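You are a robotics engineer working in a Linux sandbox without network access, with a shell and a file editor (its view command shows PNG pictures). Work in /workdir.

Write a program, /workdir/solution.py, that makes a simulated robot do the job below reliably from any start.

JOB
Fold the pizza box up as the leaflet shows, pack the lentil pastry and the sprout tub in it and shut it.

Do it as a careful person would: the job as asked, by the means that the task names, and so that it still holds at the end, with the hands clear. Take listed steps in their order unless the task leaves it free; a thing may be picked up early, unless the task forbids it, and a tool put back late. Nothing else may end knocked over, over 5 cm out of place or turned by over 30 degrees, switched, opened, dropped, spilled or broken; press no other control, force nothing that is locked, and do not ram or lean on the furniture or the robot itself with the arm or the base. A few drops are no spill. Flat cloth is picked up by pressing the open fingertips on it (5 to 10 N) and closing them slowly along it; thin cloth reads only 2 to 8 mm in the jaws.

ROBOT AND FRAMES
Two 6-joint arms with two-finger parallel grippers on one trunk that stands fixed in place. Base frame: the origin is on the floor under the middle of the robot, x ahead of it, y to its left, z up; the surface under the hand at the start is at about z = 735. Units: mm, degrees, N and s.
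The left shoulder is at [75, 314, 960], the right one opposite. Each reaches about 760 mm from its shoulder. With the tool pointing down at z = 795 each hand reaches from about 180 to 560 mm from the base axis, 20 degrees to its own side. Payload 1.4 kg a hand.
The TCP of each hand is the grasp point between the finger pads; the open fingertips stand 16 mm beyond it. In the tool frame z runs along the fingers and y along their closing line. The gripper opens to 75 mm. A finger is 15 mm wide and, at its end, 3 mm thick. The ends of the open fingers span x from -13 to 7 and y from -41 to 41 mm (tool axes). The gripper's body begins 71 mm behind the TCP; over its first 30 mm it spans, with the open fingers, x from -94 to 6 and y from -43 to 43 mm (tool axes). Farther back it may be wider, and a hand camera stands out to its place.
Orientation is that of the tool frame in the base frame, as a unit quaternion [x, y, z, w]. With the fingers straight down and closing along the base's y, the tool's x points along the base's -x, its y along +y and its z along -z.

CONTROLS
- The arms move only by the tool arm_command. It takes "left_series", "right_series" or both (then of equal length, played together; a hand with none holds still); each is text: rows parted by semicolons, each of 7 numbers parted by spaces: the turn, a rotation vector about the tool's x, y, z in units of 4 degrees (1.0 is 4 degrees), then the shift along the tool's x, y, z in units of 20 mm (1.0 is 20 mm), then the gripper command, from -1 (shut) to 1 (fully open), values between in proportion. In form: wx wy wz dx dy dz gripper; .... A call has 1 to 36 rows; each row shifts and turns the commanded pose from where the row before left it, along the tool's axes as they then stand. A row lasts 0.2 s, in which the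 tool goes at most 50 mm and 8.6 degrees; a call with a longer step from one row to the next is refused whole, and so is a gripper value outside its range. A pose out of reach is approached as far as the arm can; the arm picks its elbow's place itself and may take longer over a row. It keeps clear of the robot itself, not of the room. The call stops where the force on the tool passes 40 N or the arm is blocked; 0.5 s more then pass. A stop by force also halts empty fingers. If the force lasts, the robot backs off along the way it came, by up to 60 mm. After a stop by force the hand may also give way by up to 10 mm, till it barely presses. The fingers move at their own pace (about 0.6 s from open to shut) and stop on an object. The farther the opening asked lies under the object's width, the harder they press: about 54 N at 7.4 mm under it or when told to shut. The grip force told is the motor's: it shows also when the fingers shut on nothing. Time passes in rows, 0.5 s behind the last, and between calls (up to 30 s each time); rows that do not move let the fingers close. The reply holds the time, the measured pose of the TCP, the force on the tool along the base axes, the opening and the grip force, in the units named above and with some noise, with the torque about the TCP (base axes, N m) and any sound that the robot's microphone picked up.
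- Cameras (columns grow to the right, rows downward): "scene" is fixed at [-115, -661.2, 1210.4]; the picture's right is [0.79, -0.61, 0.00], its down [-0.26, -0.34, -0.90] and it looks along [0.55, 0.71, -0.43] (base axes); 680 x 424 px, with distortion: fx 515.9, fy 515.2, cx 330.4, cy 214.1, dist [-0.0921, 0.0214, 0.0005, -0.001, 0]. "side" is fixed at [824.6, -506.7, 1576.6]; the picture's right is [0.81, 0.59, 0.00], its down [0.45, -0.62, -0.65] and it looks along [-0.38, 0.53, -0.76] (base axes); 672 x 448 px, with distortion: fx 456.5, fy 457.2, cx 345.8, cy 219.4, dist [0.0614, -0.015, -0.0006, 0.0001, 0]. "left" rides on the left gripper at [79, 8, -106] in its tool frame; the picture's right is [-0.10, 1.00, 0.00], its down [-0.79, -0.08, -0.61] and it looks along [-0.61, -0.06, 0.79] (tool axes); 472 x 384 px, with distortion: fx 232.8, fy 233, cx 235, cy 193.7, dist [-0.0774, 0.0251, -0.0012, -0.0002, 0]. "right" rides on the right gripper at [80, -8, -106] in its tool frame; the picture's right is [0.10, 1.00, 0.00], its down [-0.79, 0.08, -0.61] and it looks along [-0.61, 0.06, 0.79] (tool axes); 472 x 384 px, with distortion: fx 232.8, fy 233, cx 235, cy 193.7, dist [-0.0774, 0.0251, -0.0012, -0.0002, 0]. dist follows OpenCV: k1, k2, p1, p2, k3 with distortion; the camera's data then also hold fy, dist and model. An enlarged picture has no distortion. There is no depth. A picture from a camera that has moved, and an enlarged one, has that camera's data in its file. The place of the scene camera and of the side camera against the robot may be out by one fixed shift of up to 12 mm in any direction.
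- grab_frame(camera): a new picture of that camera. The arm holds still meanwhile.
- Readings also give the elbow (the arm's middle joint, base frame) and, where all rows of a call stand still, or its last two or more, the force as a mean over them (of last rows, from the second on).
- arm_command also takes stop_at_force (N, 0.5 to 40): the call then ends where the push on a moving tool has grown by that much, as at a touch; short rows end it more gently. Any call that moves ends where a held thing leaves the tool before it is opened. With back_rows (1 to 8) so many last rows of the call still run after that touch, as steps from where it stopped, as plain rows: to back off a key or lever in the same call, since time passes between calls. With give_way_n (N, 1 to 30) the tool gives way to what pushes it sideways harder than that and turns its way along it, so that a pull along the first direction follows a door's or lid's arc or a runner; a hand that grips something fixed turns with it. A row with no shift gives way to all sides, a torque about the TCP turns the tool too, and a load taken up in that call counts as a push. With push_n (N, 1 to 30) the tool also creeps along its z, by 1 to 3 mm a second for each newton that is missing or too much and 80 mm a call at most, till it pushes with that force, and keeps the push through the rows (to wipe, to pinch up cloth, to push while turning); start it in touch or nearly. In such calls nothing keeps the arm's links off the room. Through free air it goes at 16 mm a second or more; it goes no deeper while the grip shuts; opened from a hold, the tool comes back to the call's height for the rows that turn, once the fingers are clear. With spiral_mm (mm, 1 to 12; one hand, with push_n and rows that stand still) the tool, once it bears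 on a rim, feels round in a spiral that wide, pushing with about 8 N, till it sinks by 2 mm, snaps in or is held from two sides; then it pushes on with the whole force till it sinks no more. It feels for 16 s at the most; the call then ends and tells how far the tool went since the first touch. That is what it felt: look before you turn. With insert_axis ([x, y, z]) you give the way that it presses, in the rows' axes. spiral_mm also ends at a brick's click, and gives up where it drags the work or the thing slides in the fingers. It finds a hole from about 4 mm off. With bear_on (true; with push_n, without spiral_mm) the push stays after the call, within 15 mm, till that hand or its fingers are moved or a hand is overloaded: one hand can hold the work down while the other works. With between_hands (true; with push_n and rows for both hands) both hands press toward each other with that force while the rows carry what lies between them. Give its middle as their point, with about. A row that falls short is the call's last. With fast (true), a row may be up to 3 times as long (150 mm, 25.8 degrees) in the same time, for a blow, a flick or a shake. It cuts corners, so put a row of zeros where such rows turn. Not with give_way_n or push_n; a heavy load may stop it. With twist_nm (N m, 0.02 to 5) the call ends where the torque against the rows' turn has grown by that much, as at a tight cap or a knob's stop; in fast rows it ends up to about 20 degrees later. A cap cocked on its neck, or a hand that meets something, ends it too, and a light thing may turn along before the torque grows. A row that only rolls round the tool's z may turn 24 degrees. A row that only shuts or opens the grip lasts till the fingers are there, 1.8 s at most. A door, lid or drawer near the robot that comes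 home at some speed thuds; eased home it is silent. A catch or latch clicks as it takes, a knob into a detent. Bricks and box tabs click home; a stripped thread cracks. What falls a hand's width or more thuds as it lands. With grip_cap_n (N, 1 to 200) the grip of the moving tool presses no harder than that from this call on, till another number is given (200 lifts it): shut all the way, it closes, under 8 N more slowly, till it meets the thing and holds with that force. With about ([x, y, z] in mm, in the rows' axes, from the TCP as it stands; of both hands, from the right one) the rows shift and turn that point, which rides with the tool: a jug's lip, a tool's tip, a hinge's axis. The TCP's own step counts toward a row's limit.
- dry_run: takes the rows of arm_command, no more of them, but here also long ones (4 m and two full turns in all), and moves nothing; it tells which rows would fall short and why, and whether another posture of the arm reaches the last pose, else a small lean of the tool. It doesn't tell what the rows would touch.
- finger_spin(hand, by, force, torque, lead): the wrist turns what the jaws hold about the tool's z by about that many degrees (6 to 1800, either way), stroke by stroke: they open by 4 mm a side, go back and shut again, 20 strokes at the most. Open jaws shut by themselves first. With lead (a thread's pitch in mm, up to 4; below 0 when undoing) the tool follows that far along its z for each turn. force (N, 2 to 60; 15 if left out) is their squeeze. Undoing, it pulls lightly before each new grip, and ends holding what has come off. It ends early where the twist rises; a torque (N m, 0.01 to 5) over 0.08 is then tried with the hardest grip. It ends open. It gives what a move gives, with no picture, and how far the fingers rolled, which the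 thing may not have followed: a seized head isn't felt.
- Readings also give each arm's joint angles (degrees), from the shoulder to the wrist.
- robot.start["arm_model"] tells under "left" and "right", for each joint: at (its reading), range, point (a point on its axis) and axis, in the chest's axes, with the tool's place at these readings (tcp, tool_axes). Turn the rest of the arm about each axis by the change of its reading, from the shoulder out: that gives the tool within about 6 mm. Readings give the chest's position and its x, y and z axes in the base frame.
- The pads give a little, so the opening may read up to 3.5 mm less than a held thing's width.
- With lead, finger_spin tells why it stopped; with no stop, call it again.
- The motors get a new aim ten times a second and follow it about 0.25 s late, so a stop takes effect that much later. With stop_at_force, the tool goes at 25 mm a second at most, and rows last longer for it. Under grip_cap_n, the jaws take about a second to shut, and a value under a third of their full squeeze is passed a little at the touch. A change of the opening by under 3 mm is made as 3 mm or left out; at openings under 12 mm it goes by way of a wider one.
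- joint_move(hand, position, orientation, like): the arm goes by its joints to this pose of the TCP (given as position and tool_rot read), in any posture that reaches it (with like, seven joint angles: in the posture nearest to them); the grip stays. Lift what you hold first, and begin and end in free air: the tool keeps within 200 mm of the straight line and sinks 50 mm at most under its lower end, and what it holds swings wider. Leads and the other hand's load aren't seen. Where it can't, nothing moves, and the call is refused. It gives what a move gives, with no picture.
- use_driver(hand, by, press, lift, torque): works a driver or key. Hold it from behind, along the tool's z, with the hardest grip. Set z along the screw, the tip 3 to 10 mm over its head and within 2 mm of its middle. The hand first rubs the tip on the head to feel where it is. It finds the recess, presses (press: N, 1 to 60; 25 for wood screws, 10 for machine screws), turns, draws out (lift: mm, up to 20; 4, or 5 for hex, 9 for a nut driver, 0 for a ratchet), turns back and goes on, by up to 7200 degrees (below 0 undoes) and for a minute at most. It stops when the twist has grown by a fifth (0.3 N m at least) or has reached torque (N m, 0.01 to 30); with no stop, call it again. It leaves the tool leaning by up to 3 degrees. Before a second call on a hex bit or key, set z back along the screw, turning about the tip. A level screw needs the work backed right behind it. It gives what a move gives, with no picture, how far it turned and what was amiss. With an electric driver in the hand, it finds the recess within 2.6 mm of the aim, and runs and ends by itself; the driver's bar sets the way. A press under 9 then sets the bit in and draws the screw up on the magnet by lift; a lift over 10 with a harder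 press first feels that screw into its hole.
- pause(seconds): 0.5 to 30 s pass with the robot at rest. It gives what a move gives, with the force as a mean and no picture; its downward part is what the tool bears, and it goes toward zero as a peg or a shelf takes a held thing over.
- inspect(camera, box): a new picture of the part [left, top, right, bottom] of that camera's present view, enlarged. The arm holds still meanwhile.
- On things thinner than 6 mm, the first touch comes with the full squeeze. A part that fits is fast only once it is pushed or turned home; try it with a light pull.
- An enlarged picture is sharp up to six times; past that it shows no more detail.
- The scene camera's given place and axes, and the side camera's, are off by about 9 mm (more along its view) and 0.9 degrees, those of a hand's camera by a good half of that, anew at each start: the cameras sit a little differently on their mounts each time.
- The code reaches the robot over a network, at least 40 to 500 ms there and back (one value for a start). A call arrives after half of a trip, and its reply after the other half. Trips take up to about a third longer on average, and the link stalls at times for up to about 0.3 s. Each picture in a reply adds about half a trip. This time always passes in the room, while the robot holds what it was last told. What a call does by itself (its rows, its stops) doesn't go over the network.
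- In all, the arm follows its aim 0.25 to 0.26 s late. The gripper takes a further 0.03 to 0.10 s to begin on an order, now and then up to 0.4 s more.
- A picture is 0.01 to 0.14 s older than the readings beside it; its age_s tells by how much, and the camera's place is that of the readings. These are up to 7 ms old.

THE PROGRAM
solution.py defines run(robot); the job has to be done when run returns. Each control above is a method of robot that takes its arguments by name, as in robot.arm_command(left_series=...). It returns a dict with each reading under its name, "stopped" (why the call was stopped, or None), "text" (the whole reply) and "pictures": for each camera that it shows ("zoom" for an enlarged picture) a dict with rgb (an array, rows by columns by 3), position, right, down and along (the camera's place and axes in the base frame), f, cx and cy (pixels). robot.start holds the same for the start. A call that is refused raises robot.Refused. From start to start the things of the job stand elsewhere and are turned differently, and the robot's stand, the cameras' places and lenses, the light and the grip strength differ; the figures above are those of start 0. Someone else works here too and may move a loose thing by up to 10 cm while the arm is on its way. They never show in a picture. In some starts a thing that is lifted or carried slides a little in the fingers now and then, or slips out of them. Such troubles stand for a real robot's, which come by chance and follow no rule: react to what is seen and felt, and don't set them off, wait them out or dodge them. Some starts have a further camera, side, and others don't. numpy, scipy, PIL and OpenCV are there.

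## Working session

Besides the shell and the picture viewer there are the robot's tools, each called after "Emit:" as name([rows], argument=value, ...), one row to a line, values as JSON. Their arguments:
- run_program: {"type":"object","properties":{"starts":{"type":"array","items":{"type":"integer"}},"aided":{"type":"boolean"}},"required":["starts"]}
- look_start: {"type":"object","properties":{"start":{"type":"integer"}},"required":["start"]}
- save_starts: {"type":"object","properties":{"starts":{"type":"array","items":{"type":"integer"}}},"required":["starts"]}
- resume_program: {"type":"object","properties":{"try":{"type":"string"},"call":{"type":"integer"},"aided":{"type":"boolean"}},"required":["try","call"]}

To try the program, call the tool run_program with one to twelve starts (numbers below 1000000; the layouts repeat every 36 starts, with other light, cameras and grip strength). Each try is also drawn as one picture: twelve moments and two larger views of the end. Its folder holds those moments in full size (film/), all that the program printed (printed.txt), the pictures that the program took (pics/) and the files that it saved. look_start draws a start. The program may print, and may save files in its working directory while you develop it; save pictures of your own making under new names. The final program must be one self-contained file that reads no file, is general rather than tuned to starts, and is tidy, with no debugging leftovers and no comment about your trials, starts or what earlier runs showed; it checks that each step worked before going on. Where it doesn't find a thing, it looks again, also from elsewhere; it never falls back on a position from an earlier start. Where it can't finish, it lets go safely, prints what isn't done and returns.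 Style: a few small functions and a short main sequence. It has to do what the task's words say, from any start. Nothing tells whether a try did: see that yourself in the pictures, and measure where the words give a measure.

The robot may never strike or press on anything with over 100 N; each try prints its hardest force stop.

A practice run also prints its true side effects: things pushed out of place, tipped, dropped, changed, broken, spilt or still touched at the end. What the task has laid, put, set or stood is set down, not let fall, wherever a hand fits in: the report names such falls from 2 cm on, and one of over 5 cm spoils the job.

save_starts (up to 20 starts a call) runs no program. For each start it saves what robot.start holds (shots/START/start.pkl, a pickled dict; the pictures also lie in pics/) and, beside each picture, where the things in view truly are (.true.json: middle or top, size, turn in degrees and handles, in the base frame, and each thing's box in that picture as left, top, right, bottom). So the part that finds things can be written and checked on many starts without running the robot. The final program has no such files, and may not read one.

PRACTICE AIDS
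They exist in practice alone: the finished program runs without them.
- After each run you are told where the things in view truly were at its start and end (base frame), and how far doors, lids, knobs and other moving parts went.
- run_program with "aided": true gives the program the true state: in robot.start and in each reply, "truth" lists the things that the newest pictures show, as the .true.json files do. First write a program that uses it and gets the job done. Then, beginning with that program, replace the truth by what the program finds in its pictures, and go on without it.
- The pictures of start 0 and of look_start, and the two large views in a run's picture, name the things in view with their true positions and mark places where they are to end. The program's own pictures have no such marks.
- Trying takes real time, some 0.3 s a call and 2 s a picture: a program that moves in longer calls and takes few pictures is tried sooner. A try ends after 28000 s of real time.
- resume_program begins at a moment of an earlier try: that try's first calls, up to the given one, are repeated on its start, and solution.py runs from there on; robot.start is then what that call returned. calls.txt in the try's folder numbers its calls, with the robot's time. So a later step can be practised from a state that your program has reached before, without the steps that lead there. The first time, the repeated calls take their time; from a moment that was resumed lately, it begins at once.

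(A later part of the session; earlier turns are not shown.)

View /workdir/dev/m.png

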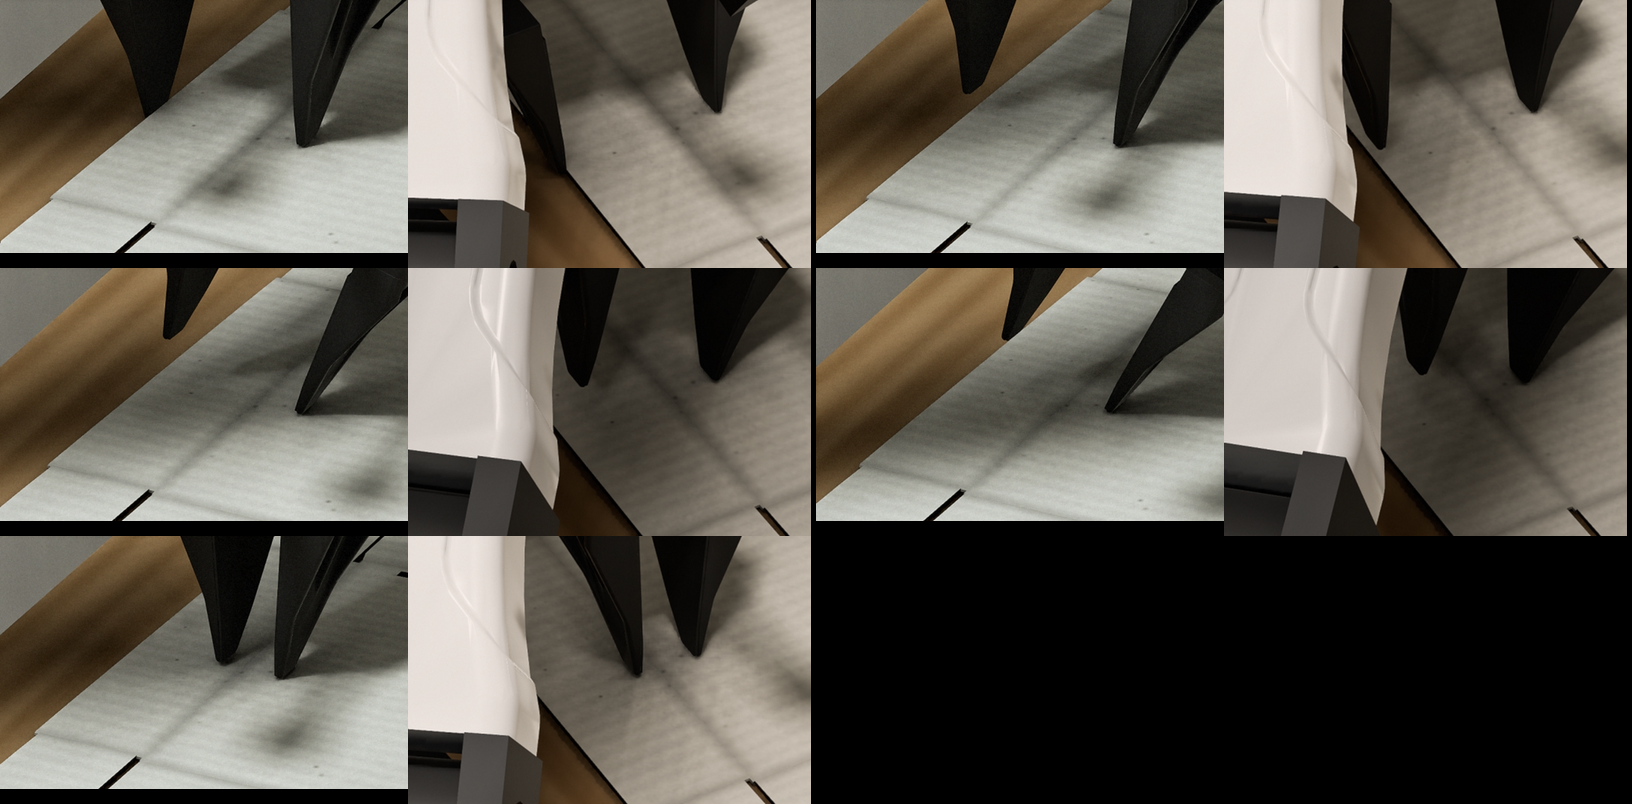

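```bash
cd /workdir; ls; ls src dev; cat src/a_geo.py src/b_kin.py
```

```text
__pycache__
dev
pics
runs
shots
solution.py
src
start0
dev:
007_start10.pkl
007_start4.pkl
dlib.py
e1.py
e2.py
e3.py
e4.py
e5.py
fkfit.py
geo.py
lib0.py
m.png
m_left.png
m_right.png
m_scene.png
m_side.png
mk.sh
mock.py
mont.py
rect.py
st.py
state.py
summ.py
t1.py
t2.py
t3.py
t4.py
v0.py

src:
a_geo.py
b_kin.py
c_belief.py
d_vision.py
e_fit.py
f_rig.py
import cv2
import numpy as np
from scipy.ndimage import map_coordinates
from scipy.spatial.transform import Rotation

X, Y, Z = np.eye(3)
HANDS = ("left", "right")
OTHER = {"left": "right", "right": "left"}


# ---------------------------------------------------------------- geometry

def unit(v):
    v = np.asarray(v, float)
    return v / np.linalg.norm(v, axis=-1, keepdims=True)


def turn(axis, degrees):
    return Rotation.from_rotvec(unit(axis) * np.radians(degrees)).as_matrix()


def rotvec(R):
    return np.degrees(Rotation.from_matrix(R).as_rotvec())


def from_rotvec(degrees):
    return Rotation.from_rotvec(np.radians(degrees)).as_matrix()


def pose(R=np.eye(3), p=(0, 0, 0)):
    T = np.eye(4)
    T[:3, :3], T[:3, 3] = R, p
    return T


def inv(T):
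    return pose(T[:3, :3].T, -T[:3, :3].T @ T[:3, 3])


def apply(T, points):
    return np.asarray(points, float) @ T[:3, :3].T + T[:3, 3]


def about(point, R):
    return pose(R, point - R @ np.asarray(point, float))


# ---------------------------------------------------------------- the blank
# Box frame: origin under the middle of the base, x to the far side wall, y to the front wall.

CARD = 2.8
SIDE_X, END_Y, EAR_Y, WALL = 86.5, 91.5, 88.3, 48.2
WING_X, WING, LID, FLAP = 82.0, 40.0, 173.0, 39.8
NEAR, FAR = -1, 1
SIDE = {NEAR: "near", FAR: "far"}


def blank_panels():
    """name -> parent, a point on its crease, the way it extends from there, its flat outline."""
    def both(half):
        return half + [(-x, y) for x, y in half[::-1]]

    top, lid = END_Y + WALL, -END_Y - WALL
    panels = {
        "base": (None, (0, 0), Y, both([(SIDE_X, -END_Y), (SIDE_X, END_Y)])),
        "front": ("base", (0, END_Y), Y, both([(87.7, END_Y), (87.7, top)])),
        "top": ("front", (0, top), Y, both([(84.3, top), (84.3, 146.4)])),
        "inner": ("top", (0, 146.4), Y, both([(84.3, 146.4), (81.5, 191.7), (66, 191.7), (63.5, 194.3),
                                              (33, 194.3), (30.5, 191.7)])),
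        "back": ("base", (0, -END_Y), -Y, both([(87.3, -END_Y), (87.3, lid)])),
        "lid": ("back", (0, lid), -Y, both([(83.3, lid), (83.3, lid - LID)])),
        "flap": ("lid", (0, lid - LID), -Y, both([(77, lid - LID), (65.5, lid - LID - FLAP)])),
    }
    for s, side in SIDE.items():
        def mirrored(outline):
            return [(s * x, y) for x, y in outline]

        edge = SIDE_X + WALL
        panels[side] = ("base", (s * SIDE_X, 0), s * X,
                        mirrored([(SIDE_X, -EAR_Y), (edge, -EAR_Y), (edge, EAR_Y), (SIDE_X, EAR_Y)]))
        for e, end, tip in ((1, "front", 147.2), (-1, "back", 142.7)):
            outline = [(132.7, EAR_Y), (132.7, tip - 20), (122.5, tip), (90.2, tip), (90.2, EAR_Y)]
            panels[f"{side} {end} ear"] = (side, (0, e * EAR_Y), e * Y, mirrored([(x, e * y) for x, y in outline]))
        panels[f"{side} wing"] = ("lid", (s * WING_X, 0), s * X, mirrored([
            (WING_X, -305.5), (122.2, -290.7), (122.2, -189.6), (114.5, -174), (106.5, -161.5), (98.5, -153),
            (89.5, -147.3), (WING_X, -146)]))
    return panels


PANELS = blank_panels()


def panel_poses(angles):
    """Where each panel's flat outline goes, in the box frame, when the creases stand at these angles."""
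    poses = {"base": np.eye(4)}
    for name, (parent, point, way, _) in PANELS.items():
        if parent:
            poses[name] = poses[parent] @ about((*point, CARD / 2), turn(np.cross(way, Z), angles.get(name, 0)))
    return poses


# ---------------------------------------------------------------- the arms' geometry

TABLE = 735.0
LIMITS = np.array([[-148, 173], [-88, 118], [2, 175], [-88, 88], [2, 178], [-118, 118]], float)
UPPER_ARM, FOREARM, WRIST, TCP = 264.0, np.array([-60.0, 0, 245]), 74.0, np.array([44.0, 0, 166.3])
OPEN = 75.0
MOUNT = {"left": pose(turn(Z, 95.6) @ turn(X, -37.74), (79.5, 7.8, -107.4)),
         "right": pose(turn(Z, 84.4) @ turn(X, -37.74), (79.5, -7.8, -105.8))}


def arm_base(hand):
    sign = 1 if hand == "right" else -1
    return sign, np.array([60.0, -300 * sign, 960])


def arm_frames(hand, q):
    """The frames of the six joints and of the tool."""
    sign, base = arm_base(hand)
    links = [pose(turn(Z, sign * q[0]), base), pose(turn(Y, q[1]), 20 * X), pose(turn(Y, q[2]), UPPER_ARM * Z),
             pose(turn(Y, q[3]), FOREARM), pose(turn(X, sign * (q[4] - 90)), WRIST * Z),
             pose(turn(Z, sign * q[5])), pose(p=TCP)]
    for i in range(1, len(links)):
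        links[i] = links[i - 1] @ links[i]
    return links


def arm_joints(hand, tool):
    """The joint angles for a tool pose, and the room (degrees) left to their limits: below 0 is out of reach."""
    sign, base = arm_base(hand)
    wrist = apply(tool, -TCP) - base
    heading = np.degrees(np.arctan2(wrist[1], wrist[0]))
    R = turn(Z, -heading) @ tool[:3, :3]
    pitch, lean, roll = np.arctan2(R[0, 2], R[2, 2]), -np.arcsin(np.clip(R[1, 2], -1, 1)), np.arctan2(R[1, 0], R[1, 1])
    out, up = np.hypot(*wrist[:2]) - 20 - WRIST * np.sin(pitch), wrist[2] - WRIST * np.cos(pitch)
    fore = np.linalg.norm(FOREARM)
    cosine = (out ** 2 + up ** 2 - UPPER_ARM ** 2 - fore ** 2) / (2 * UPPER_ARM * fore)
    bend = np.arccos(np.clip(cosine, -1, 1))
    shoulder = np.arctan2(out, up) - np.arctan2(fore * np.sin(bend), UPPER_ARM + fore * np.cos(bend))
    elbow = bend + np.arctan2(-FOREARM[0], FOREARM[2])
    q = np.degrees([0, shoulder, elbow, pitch % (2 * np.pi) - shoulder - elbow, sign * lean, sign * roll])
    q += [sign * heading, 0, 0, 0, 90, 0]
    stretch = (0.97 - cosine) * 100
    return q, min((q - LIMITS[:, 0]).min(), (LIMITS[:, 1] - q).min(), stretch)


def tool_pose(reply, hand):
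    return pose(Rotation.from_quat(reply[hand + "_tool_rot"]).as_matrix(), reply[hand + "_position"])
```

```bash
cd /workdir; cat src/c_belief.py src/f_rig.py; cat dev/dlib.py dev/e5.py dev/mk.sh
```

```text
# ---------------------------------------------------------------- what is known, and how well

CREASES = [name for name in PANELS if name != "base"]
SLACK = np.array([1.0, 1.0, 1.0, 0.3, 0.3, 0.3])


def nudge(x):
    return pose(from_rotvec(x[3:]), x[:3])


class Belief:
    """A Kalman filter over the box, its creases, the arms' reading errors and the cameras' mounts."""

    def __init__(self):
        spreads = {"box": [30, 30, 10], "creases": [0.05] * len(CREASES)}
        for camera in ("scene", "side"):
            spreads[camera] = [9, 9, 9, 0.8, 0.8, 0.8]
        for hand in HANDS:
            spreads[hand + " joints"] = [1.2, 1.5, 2, 3, 2, 3]
            spreads[hand + " base"] = [10, 8, 8]
            spreads[hand + " slack"] = SLACK
            spreads[hand + " mount"] = [5, 4, 5, 0.5, 0.5, 0.5]
        ends = np.cumsum([len(s) for s in spreads.values()])
        self.at = {name: np.arange(end - len(s), end) for (name, s), end in zip(spreads.items(), ends)}
        self.at.update({name: self.at["creases"][i:i + 1] for i, name in enumerate(CREASES)})
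        self.x = np.zeros(ends[-1])
        self.P = np.diag(np.concatenate(list(spreads.values())) ** 2.0)

    def __getitem__(self, name):
        return self.x[self.at[name]]

    def expect(self, name, value, spread):
        """Forget what was known of this part and take it to be `value`, give or take `spread`."""
        i = self.at[name]
        self.x[i] = value
        self.P[i, :] = self.P[:, i] = 0
        self.P[i, i] = np.square(spread)

    def loosen(self, name, spread):
        i = self.at[name]
        self.P[i, i] += np.square(spread)

    def spread(self, name):
        return np.sqrt(np.diag(self.P)[self.at[name]])

    def box(self):
        x, y, yaw = self["box"]
        return pose(turn(Z, yaw), (x, y, TABLE))

    def angles(self):
        return dict(zip(CREASES, self["creases"]))

    def tool(self, hand, read):
        """Where the tool truly is when it reads like this."""
        q = arm_joints(hand, read)[0]
        T = arm_frames(hand, q + self[hand + " joints"])[-1]
        slack = self[hand + " slack"]
        return pose(from_rotvec(slack[3:]) @ T[:3, :3], T[:3, 3] + self[hand + " base"] + slack[:3])

    def reading(self, hand, tool):
        """What the tool has to read to be truly at this pose, and the room to the joints' limits there."""
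        slack = self[hand + " slack"]
        T = pose(from_rotvec(-slack[3:]) @ tool[:3, :3], tool[:3, 3] - self[hand + " base"] - slack[:3])
        q, room = arm_joints(hand, T)
        read = arm_frames(hand, q - self[hand + " joints"])[-1]
        return read, min(room, arm_joints(hand, read)[1])

    def camera(self, view):
        if view.name not in HANDS:
            return view.pose @ nudge(self[view.name])
        return self.tool(view.name, view.pose @ inv(MOUNT[view.name])) @ self.mount(view.name)

    def mount(self, hand):
        return MOUNT[hand] @ nudge(self[hand + " mount"])

    def slopes(self, f, names):
        """The slopes of f() along the named parts of the state."""
        here = f()
        J = np.zeros((len(here), len(self.x)))
        for i in np.concatenate([self.at[name] for name in names]):
            self.x[i] += 0.01
            J[:, i] = (f() - here) / 0.01
            self.x[i] -= 0.01
        return J

    def correct(self, J, miss, noise):
        K = self.P @ J.T @ np.linalg.inv(J @ self.P @ J.T + np.eye(len(miss)) * np.square(noise))
        self.x += K @ miss
        self.P -= K @ J @ self.P
        self.P = (self.P + self.P.T) / 2


# ---------------------------------------------------------------- moving

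class Trouble(Exception):
    """The job can't go on."""


def between(A, B, share):
    w = rotvec(B[:3, :3] @ A[:3, :3].T)
    return pose(from_rotvec(w * share) @ A[:3, :3], A[:3, 3] + (B[:3, 3] - A[:3, 3]) * share)


def gap(A, B):
    """How far apart two poses are: mm, degrees."""
    return np.linalg.norm(B[:3, 3] - A[:3, 3]), np.linalg.norm(rotvec(A[:3, :3].T @ B[:3, :3]))


def in_steps(start, path, step):
    """The poses of a path, no more than `step` mm and 7 degrees apart."""
    steps = []
    for A, B in zip([start] + path, path):
        mm, degrees = gap(A, B)
        count = max(1, int(np.ceil(max(mm / step, degrees / 7))))
        steps += [between(A, B, (i + 1) / count) for i in range(count)]
    return steps


class Rig:
    """The robot, with its newest readings and the poses that its hands were last told."""

    def __init__(self, robot):
        self.robot, self.now, self.belief = robot, robot.start, Belief()
        self.aim = {hand: tool_pose(self.now, hand) for hand in HANDS}
        self.opening = {hand: min(OPEN, self.now[hand + "_opening"]) for hand in HANDS}

    def tool(self, hand):
        """The hand's true pose in the base frame."""
        return self.belief.tool(hand, tool_pose(self.now, hand))

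    def told(self, hand):
        return self.belief.tool(hand, self.aim[hand])

    def force(self, hand):
        return np.array(self.now[hand + "_force"])

    def rows(self, hand, poses, opening):
        """Rows that lead through these true poses; the hand's aim goes along."""
        rows = []
        for T in poses:
            read = self.belief.reading(hand, T)[0]
            D, self.aim[hand] = inv(self.aim[hand]) @ read, read
            rows.append(" ".join(f"{v:.5f}" for v in (*rotvec(D[:3, :3]) / 4, *D[:3, 3] / 20, 2 * opening / OPEN - 1)))
        return ";".join(rows)

    def move(self, paths, step=30, opening=None, **options):
        """Lead one or both hands through lists of true poses. Returns why they were stopped, or None."""
        self.opening.update(opening or {})
        steps = {hand: in_steps(self.told(hand), list(path), step) for hand, path in paths.items()}
        count = max(map(len, steps.values()))
        for hand, poses in steps.items():
            if min(self.belief.reading(hand, T)[1] for T in poses) < -2:
                raise Trouble(f"the {hand} hand can't reach where it has to go")
            poses += poses[-1:] * (count - len(poses))
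        for first in range(0, count, 36):
            series = {hand + "_series": self.rows(hand, poses[first:first + 36], self.opening[hand])
                      for hand, poses in steps.items()}
            self.now = self.robot.arm_command(**series, **options)
            if self.now["stopped"]:
                break
        if self.now["stopped"] or "push_n" in options:
            self.aim.update({hand: tool_pose(self.now, hand) for hand in paths})
        return self.now["stopped"]

    def go(self, paths, step=30, opening=None):
        """Move through free air and make sure that the hands arrive."""
        for _ in range(4):
            stopped = self.move(paths, step, opening)
            off = {hand: gap(self.tool(hand), path[-1]) for hand, path in paths.items()}
            paths = {hand: paths[hand][-1:] for hand, (mm, degrees) in off.items() if mm > 2.2 or degrees > 1.2}
            if not paths:
                return
            self.aim.update({hand: tool_pose(self.now, hand) for hand in paths})
        if stopped or max(mm for mm, _ in off.values()) > 5:
            raise Trouble("a hand did not get where it has to go")

    def picture(self, camera, box=None):
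        if box is None:
            return View(camera, self.robot.grab_frame(camera=camera)["pictures"][camera])
        return View(camera, self.robot.inspect(camera=camera, box=[int(v) for v in box])["pictures"]["zoom"])
# development helpers (appended to experiments)
import json, pickle, time
from PIL import Image
np.set_printoptions(precision=1,suppress=True,linewidth=200)
DOWN=np.diag([-1.,1,-1])
def read(r,h): return pose(Rotation.from_quat(r[h+'_tool_rot']).as_matrix(),r[h+'_position'])
def drows(A,B,g,step=30,tn=7,n=None):
    D=inv(A)@B
    w=Rotation.from_matrix(D[:3,:3]).as_rotvec()
    n=n or max(1,int(np.ceil(max(np.linalg.norm(D[:3,3])/step,np.degrees(np.linalg.norm(w))/tn))))
    return [list(np.degrees(w/n)/4)+list(Rotation.from_rotvec(w*i/n).as_matrix().T@D[:3,3]/n/20)+[g] for i in range(n)]
def txt(rs): return '; '.join(' '.join(f'{v:.5f}' for v in r) for r in rs)
NAMES={'pizza box right side':'near','pizza box left side':'far','pizza box right front ear':'near front ear','pizza box left front ear':'far front ear','pizza box right back ear':'near back ear','pizza box left back ear':'far back ear','pizza box front wall':'front','pizza box wall top':'top','pizza box inner wall':'inner','pizza box back wall':'back','pizza box lid':'lid','pizza box lid flap':'flap','pizza box right lid wing':'near wing','pizza box left lid wing':'far wing'}
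def truth(r):
    T={t['name']:t for t in r.get('truth') or []}
    out={NAMES[k]:t['now'] for k,t in T.items() if k in NAMES}
    b=T.get('pizza box')
    box=None
    if b: box=[b['centre'][0],b['centre'][1],(b['yaw']%360)-180,b['centre'][2],b['tilt']]
    return box,out
def overlay(belief,view,sc=1):
    poses,seen,points,out,along,free=edge_points(belief,view)
    im=cv2.resize(np.uint8(view.rgb),None,fx=sc,fy=sc,interpolation=cv2.INTER_CUBIC)
    for p in view.pixels(apply(seen,points[free])): cv2.circle(im,tuple(np.round((p+.5)*sc-.5).astype(int)),1 if sc>1 else 0,(255,0,0),-1)
    return im
def tool_at(rig,p,z,x,tip=(0,0,16)):
    """true pose: tool point `tip` at box point p, fingers along z, camera side toward x (box frame)"""
    z=unit(z); x=unit(np.asarray(x,float)-z*(z@x))
    R=np.column_stack([x,np.cross(z,x),z])
    return rig.belief.box()@pose(R,np.asarray(p,float)-R@tip)
def zoom(rig,cam,p,mm=150):
    v=rig.fixed[cam]
    P=apply(inv(rig.belief.camera(v))@rig.belief.box(),p); uv=v.pixels(P); h=mm*v.focal[0]/P[2]
    b=[max(0,uv[0]-h),max(0,uv[1]-h*.63),min(v.size[0],uv[0]+h),min(v.size[1],uv[1]+h*.63)]
    r=rig.robot.inspect(camera=cam,box=[int(x) for x in b]); return r
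def show(rig,tag,p=(0,0,20),mm=170,cams=('scene','side')):
    A={};box=None
    for cam in cams:
        r=zoom(rig,cam,p,mm); b,a=truth(r); A.update(a); box=b or box
    print(tag,'box',box,{k:round(v) for k,v in A.items() if abs(v)>=.5}); return box,A
def where(rig,h,tag='',tip=(0,0,16)):
    B=inv(rig.belief.box())
    print('  ',tag,h,'tip',apply(B@rig.tool(h),tip),'told',apply(B@rig.told(h),tip),'F',B[:3,:3]@rig.force(h),'open',rig.now[h+'_opening'],rig.now['stopped'] or '',[l for l in rig.now['text'].split('\n') if 'sound' in l or 'heard' in l] or '')
def save(rig,name):
    fx={c:dict(position=v.pose[:3,3],right=v.pose[:3,0],down=v.pose[:3,1],along=v.pose[:3,2],f=v.focal[0],fy=v.focal[1],cx=v.centre[0],cy=v.centre[1],dist=v.dist,size=v.size) for c,v in rig.fixed.items()}
    extra={k:v for k,v in rig.__dict__.items() if k not in ('robot','now','belief','fixed')}
    pickle.dump((rig.belief.x,rig.belief.P,extra,fx),open(name+'.pkl','wb')); print('SAVED',name,'call',rig.robot.n+CALL0)
CALL0=0
def calibrate(rig):
    b=rig.belief; rig.fixed={c:View(c,p) for c,p in rig.robot.start['pictures'].items() if c not in HANDS}
    box,_=truth(rig.robot.start); b.expect('box',box[:3],[.5,.5,.4])
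    for h in ('right','left'):
        home=rig.tool(h); sg=1 if h=='right' else -1
        for k,(p,z,x) in enumerate((((-30,-40*sg,140),(0,0,-1),(-1,-.5*sg,0)),((-20,-40*sg,90),(.3,.3*sg,-1),(-1,.3*sg,0)),((-30,-30*sg,110),(-.2,.3*sg,-1),(-.3,-sg,0)))):
            rig.go({h:[leaned(rig,h,tool_at(rig,p,z,x))]})
            if k==0: print(find_mount(rig,h),b[h+' mount'])
            b.expect(h+' slack',0,SLACK); pre=rig.tool(h)
            v=rig.picture(h); res,i=fit_box(b,v,(40,30,24,24,16,12,8,5,3,3))
            print(h,(res<1.2).sum(),len(res),gap(pre,rig.tool(h)),b[h+' joints'],b[h+' base'],b[h+' slack'])
        rig.go({h:[park(rig,h)]})
import builtins
_LOG=open('log.txt','w')
def print(*a,**k): builtins.print(*a,**k,file=_LOG,flush=True)
def leaned(rig,h,T,room=6,tip=(0,0,16)):
    p=apply(T,tip); ax=np.cross(unit((p-arm_base(h)[1])*(1,1,0)),Z)
    for a in range(0,60,2):
        U=about(p,turn(ax,a))@T
        if rig.belief.reading(h,U)[1]>=room: return U
    raise Trouble('no lean')

def park(rig,h):
    sg=1 if h=='right' else -1
    return pose(DOWN,(330,-sg*330,930))
class Spy:
    def __init__(s,robot): s.r=robot; s.start=robot.start; s.Refused=robot.Refused; s.n=0; s.f=open('spy.txt','w')
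    def __getattr__(s,name):
        def f(**kw):
            s.n+=1; r=getattr(s.r,name)(**kw)
            keep=[l for l in r['text'].split('\n') if not l.startswith(('chest','left_','right_','t:','left joints','right joints'))]
            builtins.print(s.n,name,{k:(v.count(';')+1 if k.endswith('series') else v) for k,v in kw.items()},r.get('t'),[(h[0],r[h+'_position'],r[h+'_force'],r[h+'_opening']) for h in HANDS if h+'_series' in kw],keep if name not in ('grab_frame','inspect') else '',file=s.f,flush=True)
            if name=='arm_command' and keep and keep!=['']: print('   #',s.n,' | '.join(keep)[:230])
            return r
        return f
def resume(robot):
    import base64,zlib
    rig=Rig(Spy(robot)); rig.belief.x,rig.belief.P,extra,fx=pickle.loads(zlib.decompress(base64.b64decode(STATE))); rig.__dict__.update(extra)
    rig.fixed={c:View(c,{**d,'rgb':np.zeros((d['size'][1],d['size'][0],3),np.uint8)}) for c,d in fx.items()}
    return rig
def play(rig,h,seq,**kw):
    """seq of (pose, opening): one row each"""
    for first in range(0,len(seq),36):
        rows=';'.join(rig.rows(h,[T],o) for T,o in seq[first:first+36])
        rig.now=rig.robot.arm_command(**{h+'_series':rows},**kw); rig.opening[h]=seq[-1][1]
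        if rig.now['stopped']:
            rig.aim[h]=tool_pose(rig.now,h); return rig.now['stopped']
def tips(rig,h,tag=''):
    B=inv(rig.belief.box()); o=rig.now[h+'_opening']; T=B@rig.tool(h)
    print('  ',tag,h,apply(T,(0,-o/2,16)),apply(T,(0,o/2,16)),'o',o,'grip',rig.now[h+'_grasp_force'],'F',B[:3,:3]@rig.force(h),'M',rig.now[h+'_moment'],'lag',apply(B@rig.told(h),(0,0,16))-apply(T,(0,0,16)),rotvec(B[:3,:3]@rig.told(h)[:3,:3]@T[:3,:3].T))
def run(robot):
    rig=resume(robot); b=rig.belief
    rig.move({'left':[pose(p=(0,0,80))@rig.told('left'),park(rig,'left')]})
    h='right'
    def T(ax,az,tilt,o):
        t=np.radians(tilt)
        return tool_at(rig,(ax,-10,az),(-np.sin(t),0,-np.cos(t)),(0,-1,0),tip=(0,-o/2,16))
    rig.go({h:[T(-64,60,-2,75),T(-64,10,-2,75)]},opening={h:75}); tips(rig,h)
    save(rig,'over')
    rig.move({h:[T(-64,-3,-2,75)]},step=4); tips(rig,h,'press'); show(rig,'press',(-110,-10,10),80)
    play(rig,h,[(T(-64,-3,-2,75),o) for o in (72,69,66,66)]); tips(rig,h,'closed'); show(rig,'closed',(-110,-10,10),80)
    play(rig,h,[(T(-68,-2,t,66),66) for t in (0,2,4,6,8)]); tips(rig,h,'tilt'); show(rig,'tilt',(-110,-10,10),80)
    play(rig,h,[(T(-68,-2,t,o),o) for t,o in ((11,66),(14,63),(17,63),(20,60))]); tips(rig,h,'tilt'); show(rig,'tilt',(-110,-10,10),80)
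    play(rig,h,[(T(-70,-2,t,o),o) for t,o in ((22,57),(24,54),(26,51),(26,48))]); tips(rig,h,'tilt'); show(rig,'tilt',(-110,-10,10),80)
    play(rig,h,[(T(-72,-2,t,o),o) for t,o in ((22,44),(18,40),(14,36),(10,32),(6,28),(2,24))]); tips(rig,h,'tilt'); show(rig,'tilt',(-110,-10,10),80)
#!/bin/bash
# mk.sh experiment.py : library + experiment -> solution.py
cd /workdir; cat src/[a-y]_*.py dev/dlib.py "$@" > solution.py; python3 -m py_compile solution.py
```

```bash
cd /workdir; cat src/d_vision.py src/e_fit.py; cat dev/st.py dev/mont.py dev/mock.py; ls runs; ls runs/013_start32 runs/013_start32/*/ | head -60
```

```text
# ---------------------------------------------------------------- pictures

class View:
    """One picture with its camera's data."""

    def __init__(self, name, picture):
        self.name = name
        self.rgb = cv2.GaussianBlur(picture["rgb"].astype(np.float32), (0, 0), 0.7)
        self.size = np.array(self.rgb.shape[1::-1])
        axes = np.column_stack([picture[k] for k in ("right", "down", "along")])
        self.pose = pose(Rotation.from_matrix(axes).as_matrix(), picture["position"])
        self.focal = np.array([picture["f"], picture.get("fy", picture["f"])])
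        self.centre = np.array([picture["cx"], picture["cy"]])
        self.dist = np.array(picture.get("dist", np.zeros(5)), float)

    def pixels(self, points):
        """Where points, given in the camera's frame, fall in the picture."""
        n = points[..., :2] / np.maximum(points[..., 2:], 1e-3)
        x, y = n[..., :1], n[..., 1:]
        r2 = np.minimum(x * x + y * y, 3.0)
        k1, k2, p1, p2, k3 = self.dist
        skew = np.concatenate([2 * p1 * x * y + p2 * (r2 + 2 * x * x), p1 * (r2 + 2 * y * y) + 2 * p2 * x * y], -1)
        return (n * (1 + k1 * r2 + k2 * r2 ** 2 + k3 * r2 ** 3) + skew) * self.focal + self.centre

    def shows(self, points, border=3):
        uv = self.pixels(points)
        return (points[..., 2] > 15) & (uv >= border).all(-1) & (uv < self.size - border).all(-1)

    def colours(self, uv):
        uv = uv.astype(np.float32)
        return cv2.remap(self.rgb, uv[..., 0], uv[..., 1], cv2.INTER_LINEAR, borderMode=cv2.BORDER_REPLICATE)


def outline_samples(step=5.0):
    """Points along the cut edges of the blank: panel, place, outward way."""
    outlines = [np.float32(panel[3]) for panel in PANELS.values()]
    found = []
    for k, outline in enumerate(outlines):
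        for a, b in zip(outline, np.roll(outline, -1, 0)):
            out = np.sign(cv2.contourArea(outline, True)) * unit(b - a)[::-1] * (1, -1)
            count = int(np.linalg.norm(b - a) / step)
            for p in (a + (b - a) * (i + 0.5) / count for i in range(count)):
                if all(cv2.pointPolygonTest(o, tuple(map(float, p + out)), False) < 0 for o in outlines):
                    found.append((k, *p, *out))
    for x in np.r_[-63:-30:5, 33:66:5]:
        found += [(0, x, 82.3, 0, 1), (0, x, 87.0, 0, -1)]
    found = np.array(found)
    return found[:, 0].astype(int), found[:, 1:3], found[:, 3:]


EDGE_PANEL, EDGE_POINT, EDGE_OUT = outline_samples()


# ---------------------------------------------------------------- fitting the box to a picture

FINGERTIPS = np.array([[5.7, -40.0, 16.5], [5.7, 40.0, 16.5]])
HULLS = [cv2.convexHull(np.float32(panel[3]))[:, 0].astype(float) for panel in PANELS.values()]


def lineage(name):
    return [] if name == "base" else [name] + lineage(PANELS[name][0])


CARRIES = np.array([[crease in lineage(name) for crease in CREASES] for name in PANELS])


def card_hits(poses, eye, points):
    """For each panel and each ray from the eye through a point: how far along the ray (1 is the point) they meet."""
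    hits = np.full((len(poses), len(points)), np.inf)
    for k, (T, hull) in enumerate(zip(poses, HULLS)):
        a, b = apply(inv(T), eye), apply(inv(T), points)
        share = (CARD / 2 - a[2]) / (b[:, 2] - a[2] + 1e-9)
        p = a[:2] + share[:, None] * (b[:, :2] - a[:2])
        sides, to = np.roll(hull, -1, 0) - hull, p[:, None] - hull
        inside = (sides[:, 0] * to[..., 1] - sides[:, 1] * to[..., 0] >= 0).all(1)
        hits[k, inside & (share > 0)] = share[inside & (share > 0)]
    return hits


def edge_points(belief, view):
    """The card's edge points in the camera's frame, with their outward ways, and which of them are in view."""
    poses = np.array(list(panel_poses(belief.angles()).values()))
    seen = inv(belief.camera(view)) @ belief.box()
    eye = inv(seen)[:3, 3]
    T = poses[EDGE_PANEL]
    normal, out = T[:, :3, 2], np.einsum("nij,nj->ni", T[:, :3, :2], EDGE_OUT)
    middle = np.einsum("nij,nj->ni", T[:, :3, :2], EDGE_POINT) + T[:, :3, 3] + normal * CARD / 2
    points = middle + normal * np.sign(((eye - middle) * normal).sum(1, keepdims=True)) * CARD / 2
    hits = card_hits(poses, eye, points)
    hits[EDGE_PANEL, np.arange(len(points))] = np.inf
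    free = (hits.min(0) > 1) & view.shows(apply(seen, points))
    return poses, seen, points, out, np.cross(out, normal), free


def fit_box(belief, view, reach=(24, 24, 16, 12, 8, 5, 3, 3)):
    """Correct the belief so that the card's edges lie on those of the picture."""
    x0, P0 = belief.x.copy(), belief.P.copy()
    parts = ["box"] + [name for name in belief.at if name.startswith(view.name)]
    miss, J, step, i = np.zeros(0), np.zeros((0, len(x0))), np.zeros(len(x0)), np.zeros(0, int)
    for far in reach:
        poses, seen, points, out, along, free = edge_points(belief, view)
        if free.sum() < 10:
            break
        i = np.flatnonzero(free)
        uv = view.pixels(apply(seen, points[i]))
        slope = np.stack([view.pixels(apply(seen, points[i] + d * 0.01)) - uv for d in np.eye(3)], -1) / 0.01
        across = unit(np.einsum("nij,nj->ni", slope, along[i]))[:, ::-1] * (1, -1)
        across *= np.sign((np.einsum("nij,nj->ni", slope, out[i]) * across).sum(1, keepdims=True))
        pull = np.einsum("ni,nij->nj", across, slope)
        offsets = np.arange(-far - 1, far + 1.01, 0.5)
        colour = view.colours(uv[:, None] + across[:, None] * offsets[:, None])
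        blue = colour[..., 2]
        score = (blue[:, :-4] - blue[:, 4:]) / (blue[:, :-4] + 20)
        black = colour.max(-1) < 45
        wide = cv2.dilate(cv2.erode(black.astype(np.uint8), np.ones((1, min(13, 2 * far)))), np.ones((1, 25)))
        score[wide[:, 2:-2] > 0] = 0
        offsets = offsets[2:-2]
        k = np.clip(np.argmax(score * np.exp(-0.5 * (offsets / far) ** 2), 1), 1, len(offsets) - 2)
        a, b, c = (score[np.arange(len(i)), k + d] for d in (-1, 0, 1))
        miss = offsets[k] + 0.5 * np.clip(0.5 * (a - c) / np.minimum(a - 2 * b + c, -1e-6), -1, 1)
        good = b > 0.12

        def moved():
            D = inv(seen) @ inv(belief.camera(view)) @ belief.box()
            return np.r_[D[:3, 3], np.radians(rotvec(D[:3, :3]))]

        J = np.c_[pull, np.cross(points[i], pull)] @ belief.slopes(moved, parts)
        for j, name in enumerate(CREASES):
            _, point, way, _ = PANELS[name]
            swing = np.cross(poses[j + 1, :3, :3] @ np.cross(way, Z), points[i] - apply(poses[j + 1], (*point, CARD / 2)))
            J[:, belief.at[name][0]] = np.radians((swing * pull).sum(1)) * CARRIES[EDGE_PANEL[i], j]
        J, miss, i = J[good], miss[good], i[good]
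        miss, step = miss + J @ (belief.x - x0), belief.x - x0
        for round_ in range(10):
            left = miss - J @ step
            weight = 1 / (1 + (left / max(0.7, far * 0.6 * 0.75 ** round_)) ** 2) ** 2 / max(1.5, far) ** 2
            P = np.linalg.solve(np.eye(len(x0)) + P0 @ (J.T * weight) @ J, P0)
            step = P @ J.T @ (weight * miss)
        belief.x, belief.P = x0 + step, (P + P.T) / 2
    return np.abs(miss - J @ step), i


def fingertip(view, near, half):
    """The top of the dark finger that stands near this pixel, or None."""
    corner = np.maximum(np.round(near).astype(int) - half, 0)
    patch = view.rgb[corner[1]:corner[1] + 2 * half, corner[0]:corner[0] + 2 * half].mean(-1)
    dark, light = np.percentile(patch, 5), np.median(patch[:half // 2])
    blobs = cv2.connectedComponents(np.uint8(patch < (dark + light) / 2))[1]
    finger = np.bincount(blobs[-1], minlength=2)[1:].argmax() + 1
    rows, columns = np.nonzero(blobs == finger)
    if light < dark + 35 or len(rows) < 20 or rows.min() == 0:
        return None
    return corner + (columns[rows < rows.min() + half / 12].mean(), rows.min() - 0.5)


def find_mount(rig, hand):
    """Learn how the hand's camera sits from where it shows the open fingertips."""
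    view, belief = rig.picture(hand, (125, 90, 345, 255)), rig.belief

    def expected():
        return view.pixels(apply(inv(belief.mount(hand)), FINGERTIPS)).ravel()

    tips = [fingertip(view, near, 60) for near in expected().reshape(2, 2)]
    if any(tip is None for tip in tips):
        return False
    belief.correct(belief.slopes(expected, [hand + " mount"]), np.ravel(tips) - expected(), 1.0)
    return True
"""st.py RUN NAME : write dev/state.py holding the saved belief, print the call number"""
import sys,re,base64,zlib,glob
run=glob.glob(f'/workdir/runs/{sys.argv[1]}*')[0]
n=re.findall(rf'SAVED {sys.argv[2]} call (\d+)',open(run+'/log.txt').read())[-1]
open('/workdir/dev/state.py','w').write(f"STATE={base64.b64encode(zlib.compress(open(f'{run}/{sys.argv[2]}.pkl','rb').read()))!r}\nCALL0={n}\n"); print(run,'call',n)
import sys
from PIL import Image
# usage: mont.py cols scale files...
cols=int(sys.argv[1]); sc=float(sys.argv[2]); fs=sys.argv[3:]
ims=[Image.open(f).convert('RGB') for f in fs]
ims=[i.resize((int(i.width*sc),int(i.height*sc)),Image.LANCZOS) for i in ims]
w=max(i.width for i in ims); h=max(i.height for i in ims)
W=Image.new('RGB',(w*cols,h*((len(ims)+cols-1)//cols)))
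for k,i in enumerate(ims): W.paste(i,(w*(k%cols),h*(k//cols)))
W.save('/workdir/dev/m.png'); print(W.size)
"""kinematic mock: python3 dev/mock.py START  (runs solution.py; pictures are blank)"""
import sys,os,pickle,json,glob,runpy,numpy as np
from scipy.spatial.transform import Rotation as Rot
class Mock:
    class Refused(Exception): pass
    def __init__(s,n,G,start=None):
        s.G=G; s.start=start or pickle.load(open(f'/workdir/shots/{n}/start.pkl','rb'))
        if start is None: s.start['truth']=[t for f in glob.glob(f'/workdir/shots/{n}/pics/*.true.json') for t in json.load(open(f))['things']]
        s.first=pickle.load(open(f'/workdir/shots/{n}/start.pkl','rb'))
        s.T={h:G['tool_pose'](s.start,h) for h in ('left','right')}; s.o={h:75. for h in s.T}; s.n=0; s.t=0; s.trace=[]
    def reply(s):
        r=dict(stopped=None,text='',pictures={},t=s.t,truth=[])
        for h,T in s.T.items():
            r[h+'_position']=T[:3,3].tolist(); r[h+'_tool_rot']=Rot.from_matrix(T[:3,:3]).as_quat().tolist(); r[h+'_force']=[0,0,0]; r[h+'_moment']=[0,0,0]; r[h+'_opening']=s.o[h]; r[h+'_grasp_force']=0
        return r
    def arm_command(s,left_series=None,right_series=None,**kw):
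        s.n+=1
        S={h:[list(map(float,r.split())) for r in t.split(';')] for h,t in (('left',left_series),('right',right_series)) if t}
        assert len({len(v) for v in S.values()})==1
        n=len(list(S.values())[0]); assert n<=36; s.t+=n*.2+.7
        for i in range(n):
            for h,R in S.items():
                r=np.array(R[i]); assert abs(r[6])<=1 and np.linalg.norm(r[:3])*4<=8.6 and np.linalg.norm(r[3:6])*20<=50,r
                s.T[h]=s.T[h]@s.G['pose'](s.G['from_rotvec'](r[:3]*4),r[3:6]*20); s.o[h]=(r[6]+1)*37.5
            s.trace.append((s.n,dict(s.T),dict(s.o)))
        return s.reply()
    def pause(s,seconds): s.n+=1; s.t+=seconds; return s.reply()
    def pic(s,c):
        p=dict(s.first['pictures'][c]); p['rgb']=np.full_like(p['rgb'],128)
        if c in s.T:
            C=s.T[c]@s.G['MOUNT'][c]; p.update(position=C[:3,3],right=C[:3,0],down=C[:3,1],along=C[:3,2])
        return p
    def grab_frame(s,camera): s.n+=1; return dict(pictures={camera:s.pic(camera)},text='',stopped=None,truth=[])
    def inspect(s,camera,box): s.n+=1; return dict(pictures={'zoom':s.pic(camera)},text='',stopped=None,truth=[])
if __name__=='__main__':
    os.makedirs('/tmp/mock',exist_ok=True); os.chdir('/tmp/mock')
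    G=runpy.run_path('/workdir/solution.py'); G['run'].__globals__['MOCK']=True
    m=Mock(int(sys.argv[1]),G); G['run'](m); print('mock ok',m.n,'calls',round(m.t),'s')
003_start5
004_start4
005_start4
006_start10
006_start4
007_start10
007_start4
008_start4
009_start4
010_start32
011_start32
012_start32
013_start32
runs/013_start32:
calls.txt
film
film.png
log.txt
over.pkl
pics
printed.txt
solution.py
spy.txt

runs/013_start32/film/:
00_0s.png
01_6s.png
02_12s.png
03_18s.png
04_24s.png
05_31s.png
06_31s.png
07_37s.png
08_43s.png
09_48s.png
10_54s.png
11_54s.png

runs/013_start32/pics/:
036_zoom.json
036_zoom.png
037_zoom.json
037_zoom.png
039_zoom.json
039_zoom.png
040_zoom.json
040_zoom.png
043_zoom.json
043_zoom.png
044_zoom.json
044_zoom.png
046_zoom.json
046_zoom.png
047_zoom.json
047_zoom.png
049_zoom.json
049_zoom.png
050_zoom.json
050_zoom.png
053_zoom.json
053_zoom.png
054_zoom.json
054_zoom.png
```

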